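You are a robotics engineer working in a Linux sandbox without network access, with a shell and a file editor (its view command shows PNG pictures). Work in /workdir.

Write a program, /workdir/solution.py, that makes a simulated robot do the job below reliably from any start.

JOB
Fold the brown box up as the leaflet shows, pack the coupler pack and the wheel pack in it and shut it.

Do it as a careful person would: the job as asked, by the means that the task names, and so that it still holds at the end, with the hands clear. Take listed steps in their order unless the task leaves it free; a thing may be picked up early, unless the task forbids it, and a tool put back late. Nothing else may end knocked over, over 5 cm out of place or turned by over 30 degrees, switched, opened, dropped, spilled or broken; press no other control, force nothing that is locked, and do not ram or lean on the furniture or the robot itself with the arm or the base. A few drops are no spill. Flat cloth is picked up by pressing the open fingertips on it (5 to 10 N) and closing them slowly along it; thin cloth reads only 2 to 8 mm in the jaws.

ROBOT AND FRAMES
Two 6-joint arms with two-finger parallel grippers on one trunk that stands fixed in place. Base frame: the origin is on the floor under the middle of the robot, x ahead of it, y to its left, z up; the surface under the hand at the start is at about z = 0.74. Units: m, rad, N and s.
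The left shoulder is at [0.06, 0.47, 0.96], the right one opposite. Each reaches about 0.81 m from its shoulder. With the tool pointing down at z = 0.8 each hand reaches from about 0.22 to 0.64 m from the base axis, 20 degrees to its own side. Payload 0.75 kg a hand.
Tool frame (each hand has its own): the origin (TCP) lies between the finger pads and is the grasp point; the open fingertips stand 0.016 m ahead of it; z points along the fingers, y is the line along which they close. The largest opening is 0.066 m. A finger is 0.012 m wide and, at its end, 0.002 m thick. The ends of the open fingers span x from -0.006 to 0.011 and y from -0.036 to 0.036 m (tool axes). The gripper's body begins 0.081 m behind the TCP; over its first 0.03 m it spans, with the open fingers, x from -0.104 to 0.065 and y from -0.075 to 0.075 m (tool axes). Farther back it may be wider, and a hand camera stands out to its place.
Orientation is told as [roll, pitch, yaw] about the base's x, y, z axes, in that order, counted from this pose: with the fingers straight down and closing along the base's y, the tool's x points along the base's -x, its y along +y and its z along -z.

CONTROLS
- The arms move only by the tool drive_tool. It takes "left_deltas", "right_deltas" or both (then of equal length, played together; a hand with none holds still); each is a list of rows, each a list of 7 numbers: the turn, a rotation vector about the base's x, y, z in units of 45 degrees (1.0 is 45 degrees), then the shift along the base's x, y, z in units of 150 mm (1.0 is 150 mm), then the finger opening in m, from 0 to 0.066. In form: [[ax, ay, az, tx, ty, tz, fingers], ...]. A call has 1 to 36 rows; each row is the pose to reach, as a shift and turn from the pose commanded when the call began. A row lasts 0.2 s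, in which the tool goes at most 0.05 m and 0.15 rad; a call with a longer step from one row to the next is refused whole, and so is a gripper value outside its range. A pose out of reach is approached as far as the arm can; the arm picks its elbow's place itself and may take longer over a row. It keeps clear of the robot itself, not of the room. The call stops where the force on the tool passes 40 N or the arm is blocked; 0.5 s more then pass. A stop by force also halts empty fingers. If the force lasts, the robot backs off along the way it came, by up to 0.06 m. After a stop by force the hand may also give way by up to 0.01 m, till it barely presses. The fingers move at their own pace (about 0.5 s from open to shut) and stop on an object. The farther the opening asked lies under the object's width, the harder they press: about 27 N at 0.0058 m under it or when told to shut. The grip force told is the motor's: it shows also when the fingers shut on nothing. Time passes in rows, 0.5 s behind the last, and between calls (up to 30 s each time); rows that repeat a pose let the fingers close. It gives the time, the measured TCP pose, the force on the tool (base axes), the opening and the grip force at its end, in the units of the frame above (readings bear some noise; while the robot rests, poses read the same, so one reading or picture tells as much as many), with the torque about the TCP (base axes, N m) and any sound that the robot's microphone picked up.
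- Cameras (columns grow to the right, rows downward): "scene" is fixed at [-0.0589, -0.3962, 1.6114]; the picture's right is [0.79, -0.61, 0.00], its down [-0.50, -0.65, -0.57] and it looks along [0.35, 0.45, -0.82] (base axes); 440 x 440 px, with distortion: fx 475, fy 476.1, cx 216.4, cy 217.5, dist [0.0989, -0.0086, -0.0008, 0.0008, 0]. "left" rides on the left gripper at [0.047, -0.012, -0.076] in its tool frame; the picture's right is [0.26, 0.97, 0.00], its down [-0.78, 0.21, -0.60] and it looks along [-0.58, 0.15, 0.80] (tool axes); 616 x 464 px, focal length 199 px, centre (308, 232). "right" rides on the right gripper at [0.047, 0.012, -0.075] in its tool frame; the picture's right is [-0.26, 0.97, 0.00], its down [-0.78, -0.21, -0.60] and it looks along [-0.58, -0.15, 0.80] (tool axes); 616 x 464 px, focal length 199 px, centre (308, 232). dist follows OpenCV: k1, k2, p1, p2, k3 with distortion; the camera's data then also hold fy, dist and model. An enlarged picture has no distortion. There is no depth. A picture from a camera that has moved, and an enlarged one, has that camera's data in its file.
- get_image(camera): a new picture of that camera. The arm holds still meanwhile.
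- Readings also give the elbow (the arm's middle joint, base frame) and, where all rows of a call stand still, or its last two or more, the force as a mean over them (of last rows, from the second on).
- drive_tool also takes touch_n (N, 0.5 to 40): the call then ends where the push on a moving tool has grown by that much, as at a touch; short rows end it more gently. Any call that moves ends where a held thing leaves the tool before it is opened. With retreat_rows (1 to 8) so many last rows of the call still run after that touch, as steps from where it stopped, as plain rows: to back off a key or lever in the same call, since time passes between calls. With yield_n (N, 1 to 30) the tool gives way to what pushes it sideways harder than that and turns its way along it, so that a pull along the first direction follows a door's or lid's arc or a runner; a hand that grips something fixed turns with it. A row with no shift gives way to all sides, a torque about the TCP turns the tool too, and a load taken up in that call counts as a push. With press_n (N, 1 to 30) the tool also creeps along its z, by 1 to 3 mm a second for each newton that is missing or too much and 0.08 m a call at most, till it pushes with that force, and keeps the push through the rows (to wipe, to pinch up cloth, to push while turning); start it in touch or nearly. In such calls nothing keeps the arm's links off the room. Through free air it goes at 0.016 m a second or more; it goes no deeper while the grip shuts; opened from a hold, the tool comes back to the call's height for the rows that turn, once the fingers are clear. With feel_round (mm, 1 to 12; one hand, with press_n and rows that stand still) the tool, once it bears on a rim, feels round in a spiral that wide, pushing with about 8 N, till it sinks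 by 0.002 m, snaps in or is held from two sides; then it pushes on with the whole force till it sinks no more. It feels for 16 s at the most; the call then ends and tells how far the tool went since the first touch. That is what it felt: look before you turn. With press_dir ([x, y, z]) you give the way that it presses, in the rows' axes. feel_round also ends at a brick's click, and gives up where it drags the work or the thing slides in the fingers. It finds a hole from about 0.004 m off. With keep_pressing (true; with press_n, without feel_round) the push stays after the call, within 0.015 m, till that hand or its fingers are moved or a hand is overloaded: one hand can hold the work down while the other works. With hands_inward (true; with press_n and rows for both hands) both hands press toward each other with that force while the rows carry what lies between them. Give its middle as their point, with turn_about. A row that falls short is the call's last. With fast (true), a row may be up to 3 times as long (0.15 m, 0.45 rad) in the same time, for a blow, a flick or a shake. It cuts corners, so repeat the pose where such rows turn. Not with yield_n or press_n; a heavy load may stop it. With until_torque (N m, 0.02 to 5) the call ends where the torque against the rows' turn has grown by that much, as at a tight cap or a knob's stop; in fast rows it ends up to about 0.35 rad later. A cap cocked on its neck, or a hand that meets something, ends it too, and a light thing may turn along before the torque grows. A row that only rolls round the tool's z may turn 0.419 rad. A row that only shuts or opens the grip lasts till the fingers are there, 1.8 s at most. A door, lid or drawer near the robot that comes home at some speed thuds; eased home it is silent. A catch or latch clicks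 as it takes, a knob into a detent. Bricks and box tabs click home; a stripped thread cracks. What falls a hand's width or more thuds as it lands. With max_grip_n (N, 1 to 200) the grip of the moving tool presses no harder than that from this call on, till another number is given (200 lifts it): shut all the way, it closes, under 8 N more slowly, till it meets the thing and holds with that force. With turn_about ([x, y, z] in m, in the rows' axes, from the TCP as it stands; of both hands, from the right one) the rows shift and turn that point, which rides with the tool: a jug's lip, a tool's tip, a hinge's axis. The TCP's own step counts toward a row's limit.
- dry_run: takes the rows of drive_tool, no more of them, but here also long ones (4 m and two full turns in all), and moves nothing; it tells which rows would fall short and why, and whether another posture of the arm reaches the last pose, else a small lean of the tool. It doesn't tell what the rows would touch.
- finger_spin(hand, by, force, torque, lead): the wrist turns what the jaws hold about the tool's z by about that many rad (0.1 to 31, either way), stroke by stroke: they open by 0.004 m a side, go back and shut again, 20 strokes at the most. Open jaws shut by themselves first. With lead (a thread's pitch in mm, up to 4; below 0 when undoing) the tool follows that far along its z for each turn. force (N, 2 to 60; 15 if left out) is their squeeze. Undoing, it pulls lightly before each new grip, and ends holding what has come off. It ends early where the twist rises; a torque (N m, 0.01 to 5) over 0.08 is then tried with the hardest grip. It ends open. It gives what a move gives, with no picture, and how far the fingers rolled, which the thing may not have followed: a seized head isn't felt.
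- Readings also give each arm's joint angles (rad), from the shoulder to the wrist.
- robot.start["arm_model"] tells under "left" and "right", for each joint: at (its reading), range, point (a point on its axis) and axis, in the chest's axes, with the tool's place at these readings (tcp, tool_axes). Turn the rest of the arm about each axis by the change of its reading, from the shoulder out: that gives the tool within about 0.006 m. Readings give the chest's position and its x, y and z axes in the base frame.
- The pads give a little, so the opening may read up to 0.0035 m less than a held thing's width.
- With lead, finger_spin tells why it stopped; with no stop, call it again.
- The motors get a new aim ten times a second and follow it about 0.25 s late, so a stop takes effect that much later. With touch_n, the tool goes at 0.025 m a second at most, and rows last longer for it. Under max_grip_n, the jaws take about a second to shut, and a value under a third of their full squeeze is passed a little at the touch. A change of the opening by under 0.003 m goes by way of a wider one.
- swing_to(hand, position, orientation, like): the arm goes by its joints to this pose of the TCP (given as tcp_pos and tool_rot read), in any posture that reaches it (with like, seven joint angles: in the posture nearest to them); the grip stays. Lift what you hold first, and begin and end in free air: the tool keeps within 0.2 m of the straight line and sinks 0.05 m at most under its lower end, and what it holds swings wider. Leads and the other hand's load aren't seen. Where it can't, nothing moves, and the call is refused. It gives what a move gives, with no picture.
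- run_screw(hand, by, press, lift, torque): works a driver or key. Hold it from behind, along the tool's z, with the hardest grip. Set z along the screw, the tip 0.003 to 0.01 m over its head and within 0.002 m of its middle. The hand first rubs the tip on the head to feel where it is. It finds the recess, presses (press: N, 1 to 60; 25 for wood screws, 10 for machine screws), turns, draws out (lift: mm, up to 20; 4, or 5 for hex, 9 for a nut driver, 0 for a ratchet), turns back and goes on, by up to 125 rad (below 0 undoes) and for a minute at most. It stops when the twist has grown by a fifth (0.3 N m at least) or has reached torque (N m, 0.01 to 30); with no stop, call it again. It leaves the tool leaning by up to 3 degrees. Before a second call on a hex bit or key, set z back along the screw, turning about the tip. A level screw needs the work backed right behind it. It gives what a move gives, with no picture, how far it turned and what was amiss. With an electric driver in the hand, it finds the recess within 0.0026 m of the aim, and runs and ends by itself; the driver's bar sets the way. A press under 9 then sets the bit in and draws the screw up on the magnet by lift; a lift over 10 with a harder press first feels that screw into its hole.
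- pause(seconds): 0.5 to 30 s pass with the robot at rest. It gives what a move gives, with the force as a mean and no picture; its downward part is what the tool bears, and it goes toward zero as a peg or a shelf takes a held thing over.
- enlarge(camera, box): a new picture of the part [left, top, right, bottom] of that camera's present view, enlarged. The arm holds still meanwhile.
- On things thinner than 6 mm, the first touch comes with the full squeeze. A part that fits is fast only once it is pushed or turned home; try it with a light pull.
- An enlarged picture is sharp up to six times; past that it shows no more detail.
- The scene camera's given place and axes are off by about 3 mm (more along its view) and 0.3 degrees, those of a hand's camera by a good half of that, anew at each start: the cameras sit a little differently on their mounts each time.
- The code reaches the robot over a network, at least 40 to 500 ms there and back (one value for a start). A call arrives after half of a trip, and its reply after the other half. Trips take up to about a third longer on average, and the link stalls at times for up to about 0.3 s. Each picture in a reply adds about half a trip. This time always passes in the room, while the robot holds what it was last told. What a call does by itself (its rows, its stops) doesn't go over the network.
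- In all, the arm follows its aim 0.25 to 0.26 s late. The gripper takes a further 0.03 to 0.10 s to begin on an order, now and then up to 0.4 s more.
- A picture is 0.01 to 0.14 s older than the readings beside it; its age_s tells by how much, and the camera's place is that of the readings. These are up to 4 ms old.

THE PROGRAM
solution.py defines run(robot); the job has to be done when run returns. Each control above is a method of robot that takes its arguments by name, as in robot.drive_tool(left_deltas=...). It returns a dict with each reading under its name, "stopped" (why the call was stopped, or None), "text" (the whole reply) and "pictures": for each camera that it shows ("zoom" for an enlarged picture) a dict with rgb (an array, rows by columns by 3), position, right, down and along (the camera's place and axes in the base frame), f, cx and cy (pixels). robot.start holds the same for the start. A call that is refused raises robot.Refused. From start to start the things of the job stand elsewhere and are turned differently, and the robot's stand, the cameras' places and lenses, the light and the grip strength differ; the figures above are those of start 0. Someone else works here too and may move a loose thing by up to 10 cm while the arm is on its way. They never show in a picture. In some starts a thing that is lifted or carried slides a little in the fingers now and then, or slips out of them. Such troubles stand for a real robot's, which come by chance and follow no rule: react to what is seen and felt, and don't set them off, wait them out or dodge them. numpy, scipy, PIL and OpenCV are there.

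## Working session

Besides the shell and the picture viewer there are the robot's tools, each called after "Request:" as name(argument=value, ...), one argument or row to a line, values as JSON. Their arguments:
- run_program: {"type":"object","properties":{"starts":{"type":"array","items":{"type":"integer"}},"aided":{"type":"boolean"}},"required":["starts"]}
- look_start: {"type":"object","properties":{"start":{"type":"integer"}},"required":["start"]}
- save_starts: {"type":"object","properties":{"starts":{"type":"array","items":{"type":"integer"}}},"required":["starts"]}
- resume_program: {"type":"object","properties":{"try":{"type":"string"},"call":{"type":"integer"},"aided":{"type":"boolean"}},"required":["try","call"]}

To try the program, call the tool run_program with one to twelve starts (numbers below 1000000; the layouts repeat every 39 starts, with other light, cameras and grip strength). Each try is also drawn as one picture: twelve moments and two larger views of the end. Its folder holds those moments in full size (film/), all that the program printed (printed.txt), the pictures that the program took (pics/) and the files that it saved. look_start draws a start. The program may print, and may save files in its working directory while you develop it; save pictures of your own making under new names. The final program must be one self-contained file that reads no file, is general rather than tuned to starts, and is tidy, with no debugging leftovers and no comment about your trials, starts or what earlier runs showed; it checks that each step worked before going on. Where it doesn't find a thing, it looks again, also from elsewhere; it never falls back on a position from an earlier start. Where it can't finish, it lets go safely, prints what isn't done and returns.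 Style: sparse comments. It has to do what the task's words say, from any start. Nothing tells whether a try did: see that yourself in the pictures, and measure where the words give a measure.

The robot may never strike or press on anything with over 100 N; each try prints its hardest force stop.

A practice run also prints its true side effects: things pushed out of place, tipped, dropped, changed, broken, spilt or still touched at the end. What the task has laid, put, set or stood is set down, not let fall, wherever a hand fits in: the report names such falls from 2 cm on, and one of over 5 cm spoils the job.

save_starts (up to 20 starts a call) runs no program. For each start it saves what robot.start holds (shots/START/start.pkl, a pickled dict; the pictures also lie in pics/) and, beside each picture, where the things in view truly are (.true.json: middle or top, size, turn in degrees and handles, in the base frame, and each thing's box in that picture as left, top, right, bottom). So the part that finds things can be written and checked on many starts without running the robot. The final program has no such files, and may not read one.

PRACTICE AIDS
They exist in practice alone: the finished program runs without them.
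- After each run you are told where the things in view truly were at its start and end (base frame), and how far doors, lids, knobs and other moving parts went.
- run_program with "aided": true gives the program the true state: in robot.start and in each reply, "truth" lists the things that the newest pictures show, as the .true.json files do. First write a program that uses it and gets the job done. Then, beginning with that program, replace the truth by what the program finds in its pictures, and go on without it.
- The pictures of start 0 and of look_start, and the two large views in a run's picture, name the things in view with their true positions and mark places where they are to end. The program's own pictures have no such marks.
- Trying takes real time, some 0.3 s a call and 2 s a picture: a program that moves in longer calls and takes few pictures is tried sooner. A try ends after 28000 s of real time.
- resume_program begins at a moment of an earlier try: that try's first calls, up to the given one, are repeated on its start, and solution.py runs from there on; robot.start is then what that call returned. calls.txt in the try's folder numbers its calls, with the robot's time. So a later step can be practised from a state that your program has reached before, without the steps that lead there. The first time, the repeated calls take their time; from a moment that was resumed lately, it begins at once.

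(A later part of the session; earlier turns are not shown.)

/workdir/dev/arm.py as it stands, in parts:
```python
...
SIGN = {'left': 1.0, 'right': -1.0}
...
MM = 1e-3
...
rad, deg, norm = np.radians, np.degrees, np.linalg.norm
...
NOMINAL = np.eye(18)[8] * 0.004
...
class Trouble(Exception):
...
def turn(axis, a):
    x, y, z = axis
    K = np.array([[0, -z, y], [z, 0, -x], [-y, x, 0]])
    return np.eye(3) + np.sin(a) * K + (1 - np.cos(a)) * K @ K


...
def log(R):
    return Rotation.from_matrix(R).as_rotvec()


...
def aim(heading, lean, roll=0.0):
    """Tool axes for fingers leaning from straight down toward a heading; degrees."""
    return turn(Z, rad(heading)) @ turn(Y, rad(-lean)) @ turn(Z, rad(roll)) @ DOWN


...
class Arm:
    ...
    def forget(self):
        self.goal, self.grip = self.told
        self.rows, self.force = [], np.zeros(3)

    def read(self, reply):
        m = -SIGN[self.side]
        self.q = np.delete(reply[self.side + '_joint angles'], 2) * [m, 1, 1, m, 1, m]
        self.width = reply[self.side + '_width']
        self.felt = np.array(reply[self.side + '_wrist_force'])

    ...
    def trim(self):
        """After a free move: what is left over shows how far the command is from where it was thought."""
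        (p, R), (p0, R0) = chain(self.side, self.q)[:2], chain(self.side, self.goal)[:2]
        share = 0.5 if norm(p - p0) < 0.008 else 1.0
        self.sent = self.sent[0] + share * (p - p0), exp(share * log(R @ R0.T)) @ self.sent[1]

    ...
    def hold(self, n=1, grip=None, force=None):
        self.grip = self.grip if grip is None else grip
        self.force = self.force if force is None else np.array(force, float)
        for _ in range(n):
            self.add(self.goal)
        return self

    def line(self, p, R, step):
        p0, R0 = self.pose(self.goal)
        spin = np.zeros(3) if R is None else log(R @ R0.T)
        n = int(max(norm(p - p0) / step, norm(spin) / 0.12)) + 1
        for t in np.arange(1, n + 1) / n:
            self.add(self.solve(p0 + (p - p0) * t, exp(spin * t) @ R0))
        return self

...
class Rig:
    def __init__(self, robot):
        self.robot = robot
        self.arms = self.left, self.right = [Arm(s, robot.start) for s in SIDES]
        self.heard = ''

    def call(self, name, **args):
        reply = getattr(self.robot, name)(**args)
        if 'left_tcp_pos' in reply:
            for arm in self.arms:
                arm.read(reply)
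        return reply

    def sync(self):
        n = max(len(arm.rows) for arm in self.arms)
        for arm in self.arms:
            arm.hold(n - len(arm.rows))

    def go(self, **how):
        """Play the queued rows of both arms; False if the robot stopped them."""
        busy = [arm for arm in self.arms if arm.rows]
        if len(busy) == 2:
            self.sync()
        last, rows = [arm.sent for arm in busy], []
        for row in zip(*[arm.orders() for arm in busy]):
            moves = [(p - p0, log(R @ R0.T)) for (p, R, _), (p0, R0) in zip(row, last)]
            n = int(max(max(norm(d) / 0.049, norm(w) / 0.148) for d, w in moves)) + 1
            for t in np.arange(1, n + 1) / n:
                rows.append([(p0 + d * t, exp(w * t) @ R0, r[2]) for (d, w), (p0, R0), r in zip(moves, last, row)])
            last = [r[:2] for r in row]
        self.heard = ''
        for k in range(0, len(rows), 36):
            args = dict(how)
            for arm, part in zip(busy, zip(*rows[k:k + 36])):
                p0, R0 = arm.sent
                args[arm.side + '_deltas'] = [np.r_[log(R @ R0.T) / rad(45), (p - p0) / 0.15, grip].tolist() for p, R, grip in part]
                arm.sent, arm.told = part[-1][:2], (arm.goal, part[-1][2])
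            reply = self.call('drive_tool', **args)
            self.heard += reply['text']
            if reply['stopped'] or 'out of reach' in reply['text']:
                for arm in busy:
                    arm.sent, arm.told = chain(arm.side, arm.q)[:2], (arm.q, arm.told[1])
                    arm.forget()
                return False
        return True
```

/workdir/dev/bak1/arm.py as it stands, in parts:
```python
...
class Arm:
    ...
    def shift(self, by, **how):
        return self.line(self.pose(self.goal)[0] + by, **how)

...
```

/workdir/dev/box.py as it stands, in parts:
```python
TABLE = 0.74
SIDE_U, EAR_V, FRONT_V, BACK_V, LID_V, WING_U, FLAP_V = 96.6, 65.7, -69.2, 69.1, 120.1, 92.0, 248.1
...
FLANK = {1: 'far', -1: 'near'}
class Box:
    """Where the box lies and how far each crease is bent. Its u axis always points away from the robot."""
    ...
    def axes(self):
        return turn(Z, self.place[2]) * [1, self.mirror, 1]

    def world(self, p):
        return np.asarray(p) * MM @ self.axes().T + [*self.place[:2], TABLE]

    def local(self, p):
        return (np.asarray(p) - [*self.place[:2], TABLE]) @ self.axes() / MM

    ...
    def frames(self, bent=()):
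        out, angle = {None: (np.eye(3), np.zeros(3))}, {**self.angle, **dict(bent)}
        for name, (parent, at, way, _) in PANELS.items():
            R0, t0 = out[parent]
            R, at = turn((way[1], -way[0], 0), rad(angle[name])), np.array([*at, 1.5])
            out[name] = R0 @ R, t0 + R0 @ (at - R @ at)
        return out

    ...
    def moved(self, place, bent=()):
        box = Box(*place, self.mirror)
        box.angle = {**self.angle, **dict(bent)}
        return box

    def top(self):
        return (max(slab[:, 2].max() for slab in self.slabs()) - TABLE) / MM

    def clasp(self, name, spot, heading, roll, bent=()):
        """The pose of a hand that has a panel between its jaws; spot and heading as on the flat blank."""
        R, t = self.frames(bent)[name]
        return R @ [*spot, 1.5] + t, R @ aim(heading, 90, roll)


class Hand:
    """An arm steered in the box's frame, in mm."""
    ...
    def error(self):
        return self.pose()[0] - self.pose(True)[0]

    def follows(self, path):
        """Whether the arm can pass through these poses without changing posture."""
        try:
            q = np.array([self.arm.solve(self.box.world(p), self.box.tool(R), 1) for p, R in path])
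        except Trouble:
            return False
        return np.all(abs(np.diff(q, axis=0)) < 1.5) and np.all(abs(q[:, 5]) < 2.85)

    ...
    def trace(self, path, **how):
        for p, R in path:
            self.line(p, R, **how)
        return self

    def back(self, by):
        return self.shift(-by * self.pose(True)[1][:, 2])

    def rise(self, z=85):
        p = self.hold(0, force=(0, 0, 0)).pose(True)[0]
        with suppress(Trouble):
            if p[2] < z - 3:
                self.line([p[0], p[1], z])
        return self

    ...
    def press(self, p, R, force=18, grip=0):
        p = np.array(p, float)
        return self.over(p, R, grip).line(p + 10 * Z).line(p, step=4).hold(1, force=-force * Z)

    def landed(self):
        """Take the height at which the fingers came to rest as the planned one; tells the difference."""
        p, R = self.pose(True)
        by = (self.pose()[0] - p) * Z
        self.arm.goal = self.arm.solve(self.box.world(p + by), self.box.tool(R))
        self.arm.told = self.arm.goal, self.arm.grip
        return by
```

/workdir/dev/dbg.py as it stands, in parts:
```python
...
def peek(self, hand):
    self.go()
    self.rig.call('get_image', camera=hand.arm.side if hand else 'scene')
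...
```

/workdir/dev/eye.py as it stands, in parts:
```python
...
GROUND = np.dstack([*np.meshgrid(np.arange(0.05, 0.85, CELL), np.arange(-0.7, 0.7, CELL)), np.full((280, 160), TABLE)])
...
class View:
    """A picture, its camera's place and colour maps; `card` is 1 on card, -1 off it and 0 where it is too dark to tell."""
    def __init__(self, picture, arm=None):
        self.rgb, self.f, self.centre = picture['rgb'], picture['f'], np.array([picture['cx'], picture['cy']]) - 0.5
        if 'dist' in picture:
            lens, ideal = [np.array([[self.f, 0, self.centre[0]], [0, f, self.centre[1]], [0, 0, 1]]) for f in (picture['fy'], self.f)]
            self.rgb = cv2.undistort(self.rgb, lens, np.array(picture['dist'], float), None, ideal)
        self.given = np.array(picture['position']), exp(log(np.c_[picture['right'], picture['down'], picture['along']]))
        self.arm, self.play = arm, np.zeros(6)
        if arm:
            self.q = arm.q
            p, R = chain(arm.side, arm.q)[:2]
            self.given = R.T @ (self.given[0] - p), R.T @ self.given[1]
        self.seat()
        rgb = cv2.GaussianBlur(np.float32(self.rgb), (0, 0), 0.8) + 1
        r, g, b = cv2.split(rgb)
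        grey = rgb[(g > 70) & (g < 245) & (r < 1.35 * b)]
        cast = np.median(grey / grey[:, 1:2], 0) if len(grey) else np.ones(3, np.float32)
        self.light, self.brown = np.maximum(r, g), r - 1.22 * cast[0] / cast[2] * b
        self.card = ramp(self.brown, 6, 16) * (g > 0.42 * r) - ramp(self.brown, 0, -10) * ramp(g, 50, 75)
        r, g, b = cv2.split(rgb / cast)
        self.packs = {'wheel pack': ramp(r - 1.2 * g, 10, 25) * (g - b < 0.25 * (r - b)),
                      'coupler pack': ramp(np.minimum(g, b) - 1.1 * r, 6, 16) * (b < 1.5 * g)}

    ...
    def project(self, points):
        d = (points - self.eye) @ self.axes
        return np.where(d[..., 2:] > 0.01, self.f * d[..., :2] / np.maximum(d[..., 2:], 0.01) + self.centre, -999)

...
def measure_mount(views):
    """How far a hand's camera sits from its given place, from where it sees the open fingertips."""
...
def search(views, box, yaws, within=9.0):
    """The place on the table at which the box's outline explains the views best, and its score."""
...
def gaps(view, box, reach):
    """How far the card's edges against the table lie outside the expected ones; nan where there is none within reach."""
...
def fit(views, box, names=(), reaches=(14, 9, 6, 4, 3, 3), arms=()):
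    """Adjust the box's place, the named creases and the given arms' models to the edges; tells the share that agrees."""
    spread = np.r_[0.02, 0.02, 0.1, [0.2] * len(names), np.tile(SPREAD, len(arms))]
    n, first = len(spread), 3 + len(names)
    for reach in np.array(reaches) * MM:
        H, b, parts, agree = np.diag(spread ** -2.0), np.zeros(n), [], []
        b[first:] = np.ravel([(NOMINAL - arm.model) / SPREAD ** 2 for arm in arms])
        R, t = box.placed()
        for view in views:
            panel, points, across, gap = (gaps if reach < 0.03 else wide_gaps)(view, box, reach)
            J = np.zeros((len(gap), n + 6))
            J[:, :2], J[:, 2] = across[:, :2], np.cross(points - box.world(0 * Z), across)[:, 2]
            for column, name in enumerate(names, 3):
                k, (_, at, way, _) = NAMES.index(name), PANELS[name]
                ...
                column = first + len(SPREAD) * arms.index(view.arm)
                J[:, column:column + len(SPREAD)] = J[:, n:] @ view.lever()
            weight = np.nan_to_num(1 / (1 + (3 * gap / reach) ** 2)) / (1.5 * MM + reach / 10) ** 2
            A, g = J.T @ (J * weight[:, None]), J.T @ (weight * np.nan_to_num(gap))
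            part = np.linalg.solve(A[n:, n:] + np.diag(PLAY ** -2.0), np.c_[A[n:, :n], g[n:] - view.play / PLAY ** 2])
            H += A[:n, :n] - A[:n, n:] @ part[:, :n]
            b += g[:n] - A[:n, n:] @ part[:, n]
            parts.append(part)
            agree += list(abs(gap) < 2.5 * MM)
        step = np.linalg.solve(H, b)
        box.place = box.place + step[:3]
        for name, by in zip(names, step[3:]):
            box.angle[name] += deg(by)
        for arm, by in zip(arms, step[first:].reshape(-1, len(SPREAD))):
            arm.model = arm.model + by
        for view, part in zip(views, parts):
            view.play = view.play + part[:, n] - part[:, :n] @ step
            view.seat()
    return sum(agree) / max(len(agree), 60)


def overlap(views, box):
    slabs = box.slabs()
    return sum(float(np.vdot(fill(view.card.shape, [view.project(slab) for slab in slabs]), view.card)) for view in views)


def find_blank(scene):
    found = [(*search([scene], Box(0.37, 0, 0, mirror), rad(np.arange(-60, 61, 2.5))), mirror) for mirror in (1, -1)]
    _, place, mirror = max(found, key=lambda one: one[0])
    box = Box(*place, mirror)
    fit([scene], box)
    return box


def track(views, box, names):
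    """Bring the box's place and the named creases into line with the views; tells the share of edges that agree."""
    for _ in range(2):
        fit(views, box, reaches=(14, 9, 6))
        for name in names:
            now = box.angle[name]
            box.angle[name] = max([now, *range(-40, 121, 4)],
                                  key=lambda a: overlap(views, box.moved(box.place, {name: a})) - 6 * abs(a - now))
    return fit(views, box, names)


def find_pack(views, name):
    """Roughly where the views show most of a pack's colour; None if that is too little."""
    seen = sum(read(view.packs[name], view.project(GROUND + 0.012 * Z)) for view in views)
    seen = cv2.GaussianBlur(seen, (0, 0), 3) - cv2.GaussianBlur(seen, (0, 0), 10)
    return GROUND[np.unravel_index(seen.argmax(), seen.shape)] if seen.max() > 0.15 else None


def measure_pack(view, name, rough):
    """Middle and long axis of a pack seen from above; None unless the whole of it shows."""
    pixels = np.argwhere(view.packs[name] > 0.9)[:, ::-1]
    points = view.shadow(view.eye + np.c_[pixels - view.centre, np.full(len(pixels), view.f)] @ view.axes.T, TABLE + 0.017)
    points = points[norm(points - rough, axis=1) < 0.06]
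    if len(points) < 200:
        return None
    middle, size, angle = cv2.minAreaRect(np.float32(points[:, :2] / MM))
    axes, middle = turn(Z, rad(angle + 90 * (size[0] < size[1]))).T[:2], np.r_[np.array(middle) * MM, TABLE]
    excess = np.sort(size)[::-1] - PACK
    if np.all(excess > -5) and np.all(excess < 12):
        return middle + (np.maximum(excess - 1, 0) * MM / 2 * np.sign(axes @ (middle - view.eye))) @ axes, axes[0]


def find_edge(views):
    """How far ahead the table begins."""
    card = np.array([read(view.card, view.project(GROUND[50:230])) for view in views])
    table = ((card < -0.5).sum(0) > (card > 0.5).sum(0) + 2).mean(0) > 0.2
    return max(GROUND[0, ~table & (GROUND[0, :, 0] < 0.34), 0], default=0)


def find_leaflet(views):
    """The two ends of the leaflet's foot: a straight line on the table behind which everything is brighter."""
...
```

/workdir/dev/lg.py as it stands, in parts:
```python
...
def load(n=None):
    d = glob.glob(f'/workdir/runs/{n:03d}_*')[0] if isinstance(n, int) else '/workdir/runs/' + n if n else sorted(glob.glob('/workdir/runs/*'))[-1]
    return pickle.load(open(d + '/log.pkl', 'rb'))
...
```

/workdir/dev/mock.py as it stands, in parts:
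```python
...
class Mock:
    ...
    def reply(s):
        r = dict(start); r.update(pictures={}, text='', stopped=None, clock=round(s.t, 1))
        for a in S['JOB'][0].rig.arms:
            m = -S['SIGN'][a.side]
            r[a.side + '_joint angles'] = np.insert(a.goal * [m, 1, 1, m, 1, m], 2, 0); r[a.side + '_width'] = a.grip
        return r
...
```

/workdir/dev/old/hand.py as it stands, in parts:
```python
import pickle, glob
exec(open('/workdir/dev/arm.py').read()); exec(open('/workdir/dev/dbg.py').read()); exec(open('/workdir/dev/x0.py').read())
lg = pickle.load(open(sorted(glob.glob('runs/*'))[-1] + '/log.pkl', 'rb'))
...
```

View /workdir/dev/a.png

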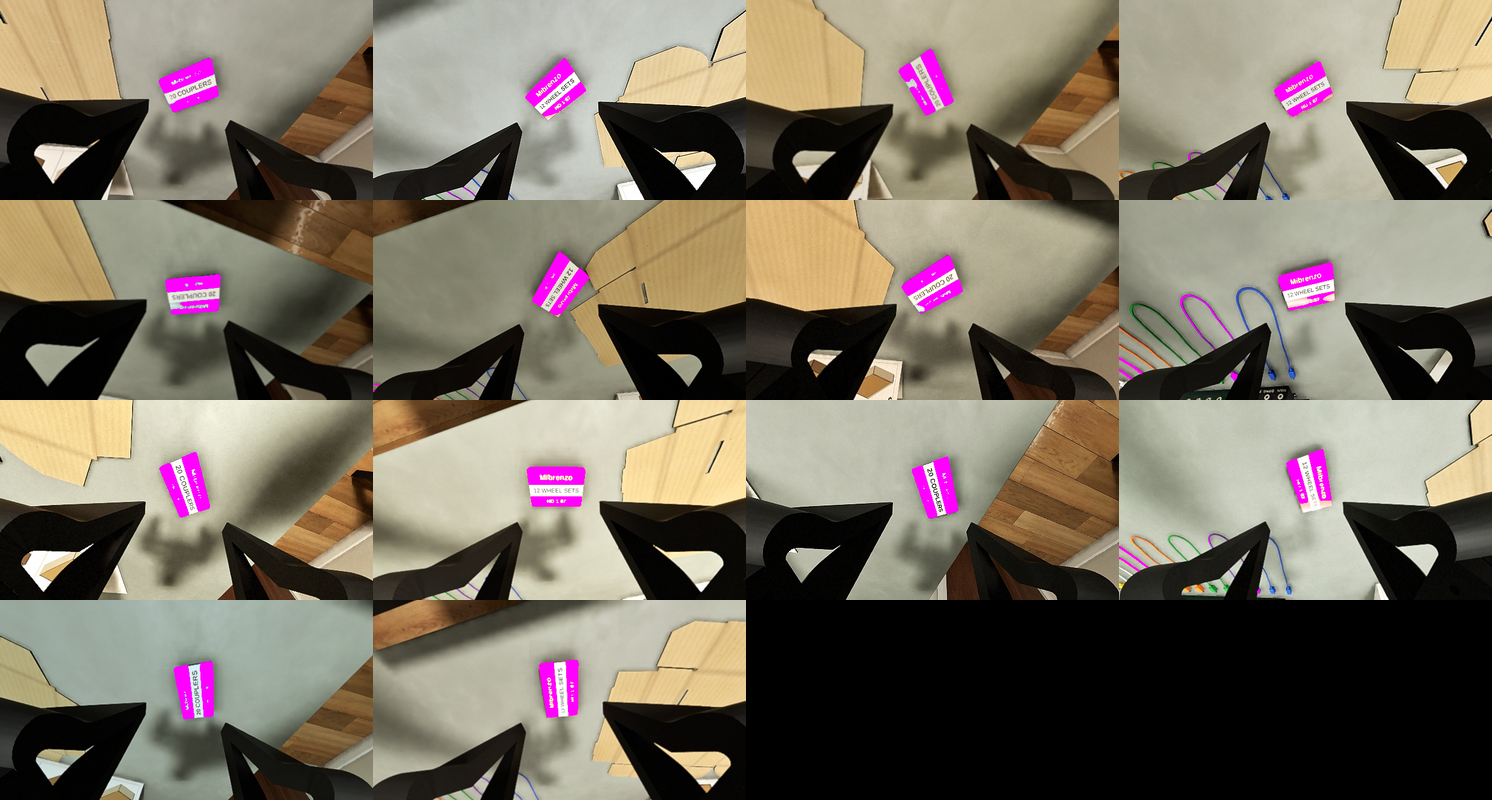

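```bash
cd /workdir; python3 - <<'EOF'
s = open('dev/eye.py').read()
s = s.replace("(g - b < 0.25 * (r - b))", "(abs(g - b) < 0.25 * (r - b))")
a, b = s.index("def find_pack("), s.index("def measure_pack(")
s = s[:a] + '''def find_pack(views, name, around=(0.4, 0), within=0.6):
    """Roughly where the views show most of a pack's colour; None if that is too little."""
    seen = sum(read(view.packs[name], view.project(GROUND + 0.005 * Z)) for view in views)
    seen = (cv2.GaussianBlur(seen, (0, 0), 4) - cv2.GaussianBlur(seen, (0, 0), 10)) * (norm(GROUND[..., :2] - around[:2], axis=-1) < within)
    return GROUND[np.unravel_index(seen.argmax(), seen.shape)] if seen.max() > 0.1 else None


''' + s[b:]
s = s.replace("axis=1) < 0.06]", "axis=1) < 0.065]")
open('dev/eye.py', 'w').write(s)
EOF
cp dev/job.py dev/old/job_v1.py
cat > dev/job.py <<'EOF'


SURVEY = [((0, -180, 260), 90, 12, 0), ((0, -140, 230), 0, 0, 0), ((-20, -120, 190), 165, 0, 0),
          ((-60, -160, 150), 120, -15, 0), ((50, -120, 110), 55, 20, 0), ((-30, -130, 110), 90, 35, -90)]
GLANCES = ((0, 0), (-25, 20), (15, -25), (-20, -25))
PACKS = ('wheel pack', 'coupler pack')


def tipped(R, out, angle):
    """Tool axes turned the way a panel that points along `out` turns as it folds."""
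    return turn(np.cross(out, Z), rad(angle)) @ R


def polar(out, angle, r):
    return r * (out * np.cos(rad(angle)) + Z * np.sin(rad(angle)))


def ear(s, e):
    return FLANK[s] + (' front ear' if e < 0 else ' back ear')


def on_strip(front, over, r=47.1):
    """A point of the inner wall, from the foot of the front wall."""
    return polar(-Y, front, 51) + polar(-Y, front + over / 2, 6.7) + polar(-Y, front + over, r)


def between(points, step):
    points = np.array(points, float)
    return np.vstack([np.linspace(a, b, int(np.max(abs(b - a)) / step) + 2)[1:] for a, b in zip(points, points[1:])])


class Job:
    def __init__(self, robot):
        self.rig = Rig(robot)
        self.take_sides(Box(0.37, -0.055, 0, 1))
        self.spots, self.clicks = {}, 0

    def take_sides(self, box):
        self.box, self.angle = box, box.angle
        self.hands = self.rear, self.fore = [Hand(arm, box) for arm in self.rig.arms[::box.mirror]]

    def go(self):
        if not self.rig.go():
            raise Trouble('a hand was stopped on its way')

    def picture(self, arm=None):
        self.go()
        camera = arm.side if arm else 'scene'
        return View(self.rig.call('get_image', camera=camera)['pictures'][camera], arm)

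    def view_from(self, poses):
        """A picture of each hand from each of these poses, which the left hand takes in mirror image."""
        views, middle = [], np.clip(self.box.world(55 * Y)[1], -0.06, 0.06)
        for p, *how in poses:
            for arm in self.rig.arms:
                Hand(arm, Box(0.36, middle, 0, -SIGN[arm.side])).over(p, aim(*how), 66, z=max(self.box.top() + 30, 85))
            self.go()
            for arm in self.rig.arms:
                arm.trim()
                views.append(self.picture(arm))
        return views

    def overview(self):
        for arm in self.rig.arms:
            Hand(arm, Box(0.36, 0, 0, -SIGN[arm.side])).over((0, -450, 300), aim(20, 0), 66, z=200)
        return self.picture()

    def survey(self):
        """Find the blank, and use its outline to calibrate both arms."""
        scene = View(self.rig.robot.start['pictures']['scene'])
        for _ in range(3):
            self.take_sides(find_blank(scene))
            self.views = self.view_from(SURVEY[::-1])
            for arm in self.rig.arms:
                arm.mount = measure_mount([view for view in self.views if view.arm is arm])
            fit(self.views, self.box, reaches=(90, 40, 20, 14, 9, 6, 4, 3, 3, 3), arms=self.rig.arms)
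            if min(agreement([view], self.box) for view in self.views) > 0.4:
                self.edge, self.leaflet = find_edge(self.views), find_leaflet(self.views)
                self.spots = {name: find_pack(self.views, name) for name in PACKS}
                return
            for arm in self.rig.arms:
                arm.model = NOMINAL
            scene = self.overview()
        raise Trouble('the blank was not found')

    def look(self, *names):
        """Measure where the box is and how far the named creases are bent."""
        self.views = []
        for pose in SURVEY[:3]:
            self.views += self.view_from([pose])
            if track(self.views, self.box, names):
                return
        raise Trouble('the box was lost from sight')

    def let_go(self):
        """Break off whatever the hands were doing: set a held pack down, open, and back away."""
        for hand in self.hands:
            hand.arm.forget()
        for hand in self.hands:
            if hand.arm.grip == 0 and hand.arm.width > 0.04:
                with suppress(Trouble):
                    hand.line([*hand.pose()[0][:2], 7], step=8)
                self.rig.go()
            hand.hold(2).hold(3, grip=hand.arm.width / MM + 18)
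            with suppress(Trouble):
                hand.back(70)
            self.rig.go()
            hand.arm.trim()

    def achieve(self, what, done, act, names=(), tries=4):
        for attempt in range(tries):
            if done():
                return
            try:
                act(attempt)
                self.go()
            except Trouble as trouble:
                print(f'While trying to {what}: {trouble}.')
                self.let_go()
            self.look(*names)
        if not done():
            raise Trouble(f'could not {what}')

    def place_for(self, s):
        """Where the box should lie for work on its far side (1), its near side (-1) or the rest (0)."""
        m = self.box.mirror
        foot, foot_at_lid = np.interp([0, 0.2 * m], self.leaflet[:, 1], self.leaflet[:, 0])
        if s > 0:
            return np.array([min(0.372, foot - 0.19), -0.01 * m, 0])
        if s < 0:
            x = max(0.404, self.edge + 0.165)
            return np.array([x, -0.01 * m, m * np.clip((x + 0.14 - foot_at_lid) / 0.19, 0, 0.2)])
        return np.array([np.clip(foot - 0.19, 0.352, 0.368), -0.01 * m, -0.05 * m])

    def lies_at(self, place, within):
        return norm((self.box.place - place) * [1, 1, 0.12]) < within * MM

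    def drag(self, place, holds):
        old = self.box.place
        for t in np.linspace(0, 1, int(norm((place - old) * [1, 1, 0.2]) / 0.008) + 2):
            self.box.place = old + (place - old) * t
            for hand, p, R in holds:
                hand.line(p, R)

    def slide(self, s, within=12):
        """Press on both ends of the blank and slide it over the table."""
        def act(_):
            holds = []
            for hand, v, heading in ((self.fore, -100, 90), (self.rear, 180, -90)):
                u = np.clip((0.36 - self.box.world(v * Y)[0]) / MM, -45, 45)
                holds.append((hand, (u, v, 5), aim(heading, 20)))
                hand.press(*holds[-1][1:], force=8)
            self.go()
            self.drag(place, holds)
        place = self.place_for(s)
        self.achieve('slide the blank into reach', lambda: self.lies_at(place, within), act)

    def raise_side(self, s, push):
        """Press one fingertip on a side's free edge, carry it up and bend the side well past upright."""
        out, hand, name = s * X, self.fore, FLANK[s] + ' side'
        angle, R = max(self.angle[name], 0), tipped(aim(90, 12 + 10 * s), out, -7)
        centre = np.array([s * SIDE_U, -25, 0]) - polar(out, -7, 33)
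        under = np.clip(50 * np.sin(rad(angle)), 0, 11)

        def tip(a):
            return centre + (polar(out, a, 50.2) - np.interp(a, [50, 85], [under, 11]) * Z if a < 90 else polar(out, a, 39))
        self.rear.press((-s * 45, 42, 7), aim(-90, 30, 180), 20, grip=40)
        self.go()
        start = tip(angle) + 8 * out
        hand.over(start, R, 66).line(start + 14 * Z).line(start + 2 * Z, step=4)
        if under < 10:
            hand.hold(1, force=-3 * Z)
            self.go()
            centre += hand.landed() + 2 * Z
            hand.line(tip(angle), step=3, force=-8 * out - 2 * Z).hold(3).hold(2, force=-8 * out - 14 * Z)
            self.go()
            bent = hand.error() @ out
            for angle in np.linspace(angle, 30, 16)[1:]:
                hand.line(tip(angle), force=-push * out)
            self.peek(hand)
            if hand.error() @ out < bent - 8:
                return
        for a in np.linspace(angle, 152, 15)[1:]:
            hand.line(tip(a), force=polar(out, a + 90, 1 + a / 45) - np.interp(a, [30, 80], [push * (under < 10), 0]) * out)
        hand.hold(1, force=polar(out, 235, 9))
        self.peek(hand)
        self.rig.call('pause', seconds=10)
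        hand.line(tip(110), force=(0, 0, 0)).line(tip(70)).rise()
        self.angle[name] = 90

    def fold_side(self, s):
        def act(attempt):
            self.slide(s)
            self.raise_side(s, (7, 7, 8.5, 6)[attempt % 4])
        name = FLANK[s] + ' side'
        self.achieve('fold up the ' + name, lambda: self.angle[name] > 80, act, [name], tries=10)

    def fold_ear(self, s, e):
        hand, name = self.fore if e < 0 else self.rear, ear(s, e)
        hinge = np.array([s * SIDE_U, e * EAR_V, 26])

        def arc(start, end, n):
            return [(hinge + turn(Z, rad(a)) @ Y * 34 * e, aim(heading + a, 0)) for a in np.linspace(start, end, n) * s * e]
        for heading in (-90 * e, 90 * e):
            path = arc(max(self.angle[name], 0), 147 + 4 * e, 16)
            if hand.follows(path):
                break
        p, R = path[0]
        lean = 40 * np.cos(rad(self.angle[FLANK[s] + ' side'])) * s * X
        hand.over(p + lean, R, 36).line(p + lean).line(p, grip=0).hold(2)
        self.pinched(hand, name, 1, 5)
        hand.trace(path)
        self.peek(hand)
        self.rig.call('pause', seconds=6)
        self.pinched(hand, name, 1, 5)
        hand.trace(arc(147 + 4 * e, 88, 7)).hold(2, grip=30).rise()
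        self.angle[name] = 87

    def pinched(self, hand, name, thinnest, thickest):
        self.go()
        if not thinnest < hand.arm.width / MM < thickest:
            raise Trouble(f'the {name} is not between the fingers')

    def fold_ears(self, e):
        def act(_):
            self.slide(0, 15)
            other = self.rear if e < 0 else self.fore
            other.press((0, 190, 5) if e < 0 else (0, -150, 5), aim(90 * e, 30), grip=66)
            self.go()
            for s in FLANK:
                if self.angle[ear(s, e)] < 70:
                    self.fold_ear(s, e)
        names = [ear(s, e) for s in FLANK]
        self.achieve('turn the ears in', lambda: all(self.angle[name] >= 70 for name in names), act, names)

    def rock(self):
        """Hold the box by a side and tip it over its front crease, so that the front wall stays a little raised."""
        hand, hinge, p, R = self.fore, FRONT_V * Y, np.array([-SIDE_U, -22, 10]), aim(90, 3)
        self.rear.over((0, 330, 200), aim(-90, 20))
        hand.over(p, R, 30).line(p)
        self.go()
        hand.hold(3, grip=0)
        self.pinched(hand, 'side', 1, 5)
        path = [(hinge + tipped(p - hinge, Y, a), tipped(R, Y, a)) for a in np.linspace(0, 45, 10)]
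        hand.trace(path).hold(5).trace(path[::-1])
        self.go()
        hand.hold(2, grip=30).rise()
        self.angle['front'] = 15

    def roll_front(self):
        """Raise the front wall with one finger, roll the inner wall over the ears and squeeze it in."""
        hand = self.fore
        now = np.array([self.angle['front'], self.angle['top'] + self.angle['inner']])

        def at(tip, lean, width=66):
            return FRONT_V * Y + tip + polar(-Y, -lean, width / 2), aim(90, lean, -90)

        def behind(front, over):
            tip = on_strip(front, over, 36) - np.interp(front + over, [30, 90], [13, 0]) * Z
            return np.maximum(tip, [0, -200, 4]), np.interp(front + over, [50, 130], [0, 22])
        self.rear.press((0, 38, 7), aim(-90, 32, 180), grip=20)
        self.go()
        tip, lean = behind(*now)
        hand.over(*at(tip - 32 * Y, lean), 66, z=110).line(*at(tip - 32 * Y, lean))
        for front, over in between([now, np.maximum(now, (50, 15)), np.maximum(now, (80, 50)), (92, 75), (92, 92)], 6):
            hand.line(*at(*behind(front, over)), force=polar(-Y, max(front + over + 70, 170), 2.5))
        self.peek(hand)
        for w, z, lean, width, push in ((42, 48, 15, 48, 3), (39, 36, 5, 41, 6), (30, 17, 3, 31, 9)):
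            hand.line(*at(w * Y + z * Z, lean, width), step=4, grip=width, force=-push * Z)
            self.peek(hand)
        for _ in range(3):
            high = hand.pose()[0][2] - 16
            if high > 1.5:
                hand.shift(-high * Z)
                self.peek(hand)
        hand.shift(-10 * Y, grip=0, force=-3 * Z).hold(2)
        self.peek(hand)
        hand.hold(3, grip=8).hold(3, grip=25, force=(0, 0, 0)).rise()
        self.go()
        self.angle.update(front=90, top=85, inner=95)

    def seat_tabs(self):
        """Squeeze the double wall and push it down beside each tab until both have clicked."""
        hand, R = self.fore, aim(90, 0, -90)
        for u, grip in ((45, 5.5), (45, 2.3), (-45, 5.5), (-45, 2.3)):
            if self.rig.clicks < 2:
                p = np.array([u, FRONT_V + 3.3, 22])
                hand.over(p, R, 26).line(p)
                self.go()
                hand.hold(3, grip=grip)
                self.pinched(hand, 'front wall', 6, 14)
                hand.shift(-10 * Z, step=2, force=-14 * Z)
                self.peek(hand)
                hand.line(p, force=(0, 0, 0)).hold(2).hold(2, grip=26)

    def fold_front(self):
        def rolled():
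            return self.angle['front'] > 75 and self.angle['top'] + self.angle['inner'] > 140

        def act(_):
            if rolled():
                return self.seat_tabs()
            self.slide(0, 20)
            if on_strip(self.angle['front'], self.angle['top'] + self.angle['inner'])[2] < 14:
                return self.rock()
            self.roll_front()
        self.achieve('lock the front wall', lambda: rolled() and self.rig.clicks >= 2, act, ['front', 'top', 'inner'], tries=8)

    def hold_front(self):
        p, R = (0, FRONT_V + 3.3, 16), aim(90, 0, -90)
        self.fore.over(p, R, 26).line(p)
        self.go()
        self.fore.hold(3, grip=0)
        self.pinched(self.fore, 'front wall', 6, 12)
        if not self.lies_at(self.place_for(0), 10):
            self.drag(self.place_for(0), [(self.fore, p, R)])
        self.fore.hold(1, force=-8 * Z)
        self.rig.sync()

    def let_go_front(self):
        self.rig.sync()
        self.fore.hold(2, force=(0, 0, 0))
        self.go()
        self.fore.hold(2, grip=26).rise()

    def raise_back(self):
        """Tip the box so that the lid comes off the table, take the lid and stand it upright."""
        fore, rear, hinge, held = self.fore, self.rear, FRONT_V * Y, self.fore.pose(True)

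        def rocked(p, R, by):
            return hinge + tipped(p - hinge, Y, by), tipped(R, Y, by)

        def lid(back, by=0):
            p, R = self.box.clasp('lid', (0, 225), -90, 90, {'back': back, 'lid': 0})
            return rocked(p, tipped(R, Y, max(30 - back - by, 0)), by)
        start = self.angle['back']
        tilt = max(20 - start, 0)
        fore.trace((rocked(*held, a) for a in np.linspace(0, tilt, 6)), force=(0, 0, 0))
        p, R = lid(start, tilt)
        rear.over(p - 95 * R[:, 2], R, 66, z=130)
        self.rig.sync()
        rear.line(p)
        self.go()
        rear.hold(3, grip=0)
        self.pinched(rear, 'lid', 1, 20)
        for t in np.linspace(0, 1, 6):
            self.rig.sync()
            fore.line(*rocked(*held, tilt - tilt * t))
            rear.line(*lid(start + (35 - start) * t, tilt - tilt * t))
        fore.hold(1, force=-8 * Z)
        rear.trace(lid(a) for a in np.linspace(35, 94, 10)).hold(20)
        self.peek(rear)
        rear.trace(lid(a) for a in np.linspace(94, 43, 8)).hold(2, grip=50).back(95)
        self.angle['back'] = 40

    def fold_wing(self, s):
        hand, name = self.rear, FLANK[s] + ' wing'

        def at(a):
            return self.box.clasp(name, (s * 126, 209), -90 - s * np.interp(a, [60, 145], [0, 28]), -90 * s, {name: a})
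        start = max(self.angle[name], 20)
        p, R = at(self.angle[name])[0], at(start)[1]
        hand.over(p - 100 * R[:, 2], R, 50).line(p)
        self.go()
        hand.hold(2, grip=0).trace(at(a) for a in np.linspace(start, 160, 15))
        self.peek(hand)
        self.pinched(hand, name, 1, 6)
        self.rig.call('pause', seconds=6)
        hand.trace(at(a) for a in np.linspace(160, 98, 7)).hold(2, grip=30).back(100)
        self.angle[name] = 90

    def fold_flap(self):
        def at(back, flap):
            return self.box.clasp('flap', (0, 270), -90, 90, {'back': back, 'flap': flap})
        hand, now = self.rear, (self.angle['back'], self.angle['flap'])
        p, R = at(*now)
        hand.over(p - 50 * R[:, 2], R, 50).line(p)
        self.go()
        hand.hold(2, grip=0).trace(at(*a) for a in between([now, (20, 120)], 8))
        self.peek(hand)
        self.pinched(hand, 'flap', 1, 6)
        self.rig.call('pause', seconds=3)
        hand.trace(at(*a) for a in between([(20, 120), (now[0] - 3, 68)], 8)).hold(2, grip=40).back(50)
        self.angle['flap'] = 66

    def fold_lid(self):
        def holding(work, *args):
            def act(_):
                self.hold_front()
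                work(*args)
                self.let_go_front()
            return act
        angle, names = self.angle, ['back', 'lid', 'flap', 'far wing', 'near wing']
        self.achieve('raise the back wall', lambda: angle['back'] > 25, holding(self.raise_back), names)
        self.achieve('fold the far wing', lambda: angle['far wing'] > 80, holding(self.fold_wing, 1), names)
        self.achieve('fold the near wing', lambda: angle['near wing'] > 80, holding(self.fold_wing, -1), names)
        self.achieve('fold the flap', lambda: angle['flap'] > 45, holding(self.fold_flap), names)

    def shut_lid(self):
        """Carry the lid over with one finger while the other backs the box; the front hand tucks the flap in."""
        fore, rear, angle = self.fore, self.rear, self.angle

        def behind(along, back, lid):
            R, t = self.box.frames({'back': back, 'lid': lid})['lid']
            p = R @ [0, LID_V + along, 0] + t
            lean = min(deg(np.arccos(np.clip((BACK_V + 2 - p[1]) / 66, 0, 1))), 48)
            return p - polar(-Y, lean, 34), aim(-90, lean, 90)

        def before(lid, flap):
            R, t = self.box.frames({'back': 90, 'lid': lid, 'flap': flap})['flap']
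            return R @ [0, FLAP_V + 22, -3] + t
        fore.press((0, FRONT_V + 3, 58), aim(90, 40), 12, grip=66)
        start = 112, angle['back'] - 10, angle['lid']
        p, R = behind(*start)
        rear.over(p + 50 * Y, R, 66, z=170).line(p + 50 * Y).line(p)
        self.go()
        rear.trace(behind(*a) for a in between([start, (112, 62, 10), (56, 75, 10), (56, 91, 35), (56, 91, 52)], 8))
        self.go()
        fore.hold(1, force=(0, 0, 0)).shift((0, -5, 6)).line((0, -105, 72)).line(before(62, 60) - 25 * Y)
        self.rig.sync()
        rear.line(*behind(56, 91, 62), step=4)
        self.peek(fore)
        for flap in np.linspace(60, 112, 6):
            fore.line(before(62, flap), force=(flap - 60) / 12 * Y)
        self.peek(fore)
        for lid in np.linspace(62, 76, 7):
            fore.line(before(lid, 112))
            rear.line(*behind(56, 91, lid))
        self.peek(fore)
        fore.shift((0, -25, 10), force=(0, 0, 0))
        for lid in np.linspace(76, 90, 7):
            rear.line(*behind(56, 91, lid), force=-6 * Z)
        self.peek(fore)
        fore.press((0, -45, 58), aim(90, 35), 15, grip=66)
        self.peek(fore)
        self.rig.call('pause', seconds=10)
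        angle.update(back=89, lid=91, flap=88)

    def shut(self):
        def act(_):
            self.fold_lid()
            self.shut_lid()
        self.achieve('shut the lid', lambda: self.angle['back'] + self.angle['lid'] > 174, act, ['back', 'lid', 'flap', 'far wing', 'near wing'])

    def hover(self, hand, spot, axis, z):
        """A pose over a pack with the jaws across it, leaning along it if the arm cannot reach otherwise."""
        p, axis = self.box.local(spot), axis @ self.box.axes()
        for lean in (0, 15, -15, 30, -30):
            ways = [aim(deg(np.arctan2(axis[1], axis[0])) + half, lean) for half in (0, 180)]
            ways = [R for R in ways if hand.follows([(p + z * Z, R), (p, R)])]
            if ways:
                return p, max(ways, key=lambda R: -R[0, 0]), lean
        raise Trouble('a pack is out of reach')

    def locate(self, name):
        """Find a pack and measure it from above; tells the hand that is over it, its middle and its long axis."""
        height = max(self.box.top() + 25, 110)
        for glance in GLANCES * 2:
            if self.spots[name] is None:
                self.spots[name] = find_pack(self.view_from(SURVEY[:3]) + [self.overview()], name)
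                continue
            hand = Hand(self.rig.arms[int(self.spots[name][1] < 0)], self.box)
            p, R, _ = self.hover(hand, self.spots[name] + np.r_[glance, 0] * MM, X, height)
            hand.over(p, R, 66, z=height)
            view = self.picture(hand.arm)
            hand.arm.trim()
            self.spots[name] = find_pack([view], name, self.spots[name], 0.16)
            found = self.spots[name] is not None and measure_pack(view, name, self.spots[name])
            if found:
                return hand, *found
        raise Trouble(f'the {name} was not found')

    def carry(self, name, to):
        hand, spot, axis = self.locate(name)
        to, tall = np.array(to, float), self.box.top() + 25
        height = tall if max(self.box.local(spot)[1], to[1]) > BACK_V else min(tall, 75)
        p, R, lean = self.hover(hand, spot, axis, max(height, 85))
        ways = [aim(heading, lean) for heading in (90, -90) if hand.follows([(to + height * Z, aim(heading, lean))])]
        if not ways:
            raise Trouble(f'the {name} cannot be brought there')
        hand.over(p, R, 66, z=max(height, 85)).line(p + 30 * Z).line(p + 3 * Z, step=8)
        self.peek(hand)
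        hand.hold(3, grip=0)
        self.pinched(hand, name, 43, 53)
        hand.over(to, min(ways, key=lambda way: norm(log(way @ R.T))), z=height).line(to + 18 * Z)
        self.pinched(hand, name, 43, 53)
        hand.line(to + 3 * Z, step=4).hold(1, force=-3 * Z)
        self.peek(hand)
        hand.hold(2, grip=58, force=(0, 0, 0)).rise()
        self.spots[name] = self.box.world(to * [1, 1, 0])

    def make_room(self, name):
        """Move a pack aside if it lies where the blank or the hands have to go."""
        def room():
            spot = self.spots[name]
            return spot is not None and not -275 < spot[1] * m / MM < 335

        def act(_):
            spot = self.locate(name)[1] if self.spots[name] is None else self.spots[name]
            self.carry(name, self.box.local([max(spot[0], self.edge + 0.06), m * (0.345 if spot[1] * m > 0 else -0.29), TABLE]))
        m = self.box.mirror
        self.achieve(f'move the {name} aside', room, act)

    def pack(self, name, u):
        def inside():
            return find_pack(self.views, name, self.box.place, 0.06) is not None
        self.achieve(f'pack the {name}', inside, lambda _: self.carry(name, (u, 6, 3)), ['back', 'lid', 'flap'], tries=5)

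    def work(self):
        self.survey()
        for name in PACKS:
            self.make_room(name)
        for s in (1, -1):
            self.fold_side(s)
        for e in (-1, 1):
            self.fold_ears(e)
        self.fold_front()
        self.fold_lid()
        for name, u in zip(PACKS, (35, -35)):
            self.pack(name, u)
        self.shut()


def run(robot):
    job = Job(robot)
    try:
        job.work()
    except (Trouble, robot.Refused) as trouble:
        job.let_go()
        print(f'The box is not packed and shut: {trouble}.')
EOF
python3 - <<'EOF'
s = open('/workdir/dev/arm.py').read()
s = s.replace("        self.heard = ''\n\n    def call", "        self.clicks = 0\n\n    def call").replace("        self.heard = ''\n", "").replace("            self.heard += reply['text']\n", "")
s = s.replace("        if 'left_tcp_pos' in reply:", "        self.clicks += reply['text'].count('click')\n        if 'left_tcp_pos' in reply:")
s = s.replace("def go(self, **how):", "def go(self):").replace("args = dict(how)", "args = {}")
open('/workdir/dev/arm.py', 'w').write(s)
s = open('/workdir/dev/eye.py').read()
a, b = s.index("def track("), s.index("def find_pack(")
s = s[:a] + '''def track(views, box, names):
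    """Bring the box's place and the named creases into line with the views; False if they do not show it."""
    for far_off in (False, True):
        guess = box.moved(search(views, box, box.place[2] + rad(np.arange(-44, 45, 4)), 0.15)[1] if far_off else box.place)
        for _ in range(2):
            fit(views, guess, reaches=(14, 9, 6))
            for name in names:
                now = guess.angle[name]
                guess.angle[name] = max([now, *range(-40, 121, 4)],
                                        key=lambda a: overlap(views, guess.moved(guess.place, {name: a})) - 6 * abs(a - now))
        fit(views, guess, names)
        if agreement(views, guess) > 0.6:
            box.place = guess.place
            box.angle.update(guess.angle)
            return True
    return False


''' + s[b:]
s = s.replace("H, b, parts, agree = np.diag(spread ** -2.0), np.zeros(n), [], []", "H, b, parts = np.diag(spread ** -2.0), np.zeros(n), []").replace("            agree += list(abs(gap) < 2.5 * MM)\n", "")
s = s.replace("; tells the share that agrees.", ".")
s = s.replace('''    return sum(agree) / max(len(agree), 60)
''', '''

def agreement(views, box):
    gap = np.concatenate([gaps(view, box, 3 * MM)[3] for view in views])
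    return np.sum(abs(gap) < 2.5 * MM) / max(len(gap), 40)
''')
open('/workdir/dev/eye.py', 'w').write(s)
EOF
```

```text
(no output)
```

```bash
cd /workdir; cut -c1-120 runs/045_start31/calls.txt | head -9; df -h /workdir | tail -1; du -sh runs; cat runs/045_start31/pics/002_left.json; python3 - <<'EOF'
import pickle, numpy as np
from PIL import Image
L = pickle.load(open('/workdir/runs/045_start31/log.pkl','rb'))
print(np.abs(np.int32(L[1][2]['pictures']['left']['rgb']) - np.array(Image.open('/workdir/runs/045_start31/pics/002_left.png'))[..., :3]).max()); print(L[1][2]['text'], L[1][2].keys()); print(L[0][2]['text'])
EOF
```

```text
1 2.2 s drive_tool
2 2.3 s get_image
3 2.5 s get_image
4 6.4 s drive_tool
5 6.5 s get_image
6 6.7 s get_image
7 9.4 s drive_tool
8 9.5 s get_image
9 9.7 s get_image
/dev/vda        252G  2.6G   79G   4% /
992M	runs
{"position": [0.3279, 0.0753, 1.0615], "right": [-0.2613, 0.9653, -0.0053], "down": [0.7717, 0.2122, 0.5996], "along": [0.5799, 0.1525, -0.8003], "f": 199.2, "cx": 308.0, "cy": 232.0, "age_s": 0.035}0
taken dict_keys(['stopped', 'text', 'taken', 'truth', 'pictures'])
clock: 2.2
left_tcp_pos: [0.3755, 0.0871, 0.9869]
left_tool_rot: [-0.004, -0.005, 0.004]
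left_wrist_force: [8.6, -11.0, 3.3]
left_torque: [0.12, 0.2, 0.0]
left_width: 0.066
left_grasp_force: 0.0
left_joint angles: [0.881, 0.496, 0.0, 1.105, 0.0, 1.536, 0.885]
left_elbow: [0.1841, 0.319, 1.196]
right_tcp_pos: [0.3773, -0.1887, 0.99]
right_tool_rot: [0.01, -0.009, -0.002]
right_wrist_force: [-6.7, -5.8, -3.2]
right_torque: [-0.18, 0.15, 0.04]
right_width: 0.066
right_grasp_force: 0.1
right_joint angles: [0.724, 0.227, 0.0, 1.508, 0.003, 1.393, 0.724]
right_elbow: [0.154, -0.387, 1.239]
left joints allow a turn about the tool's z of: [3.84, -2.094]
right joints allow a turn about the tool's z of: [2.269, -3.665]
chest position: [-0.0, 0.0, 0.9601]
chest axes: [[1.0, 0.0, 0.0], [0.0, 1.0, 0.0], [0.0, 0.0, 1.0]]
```

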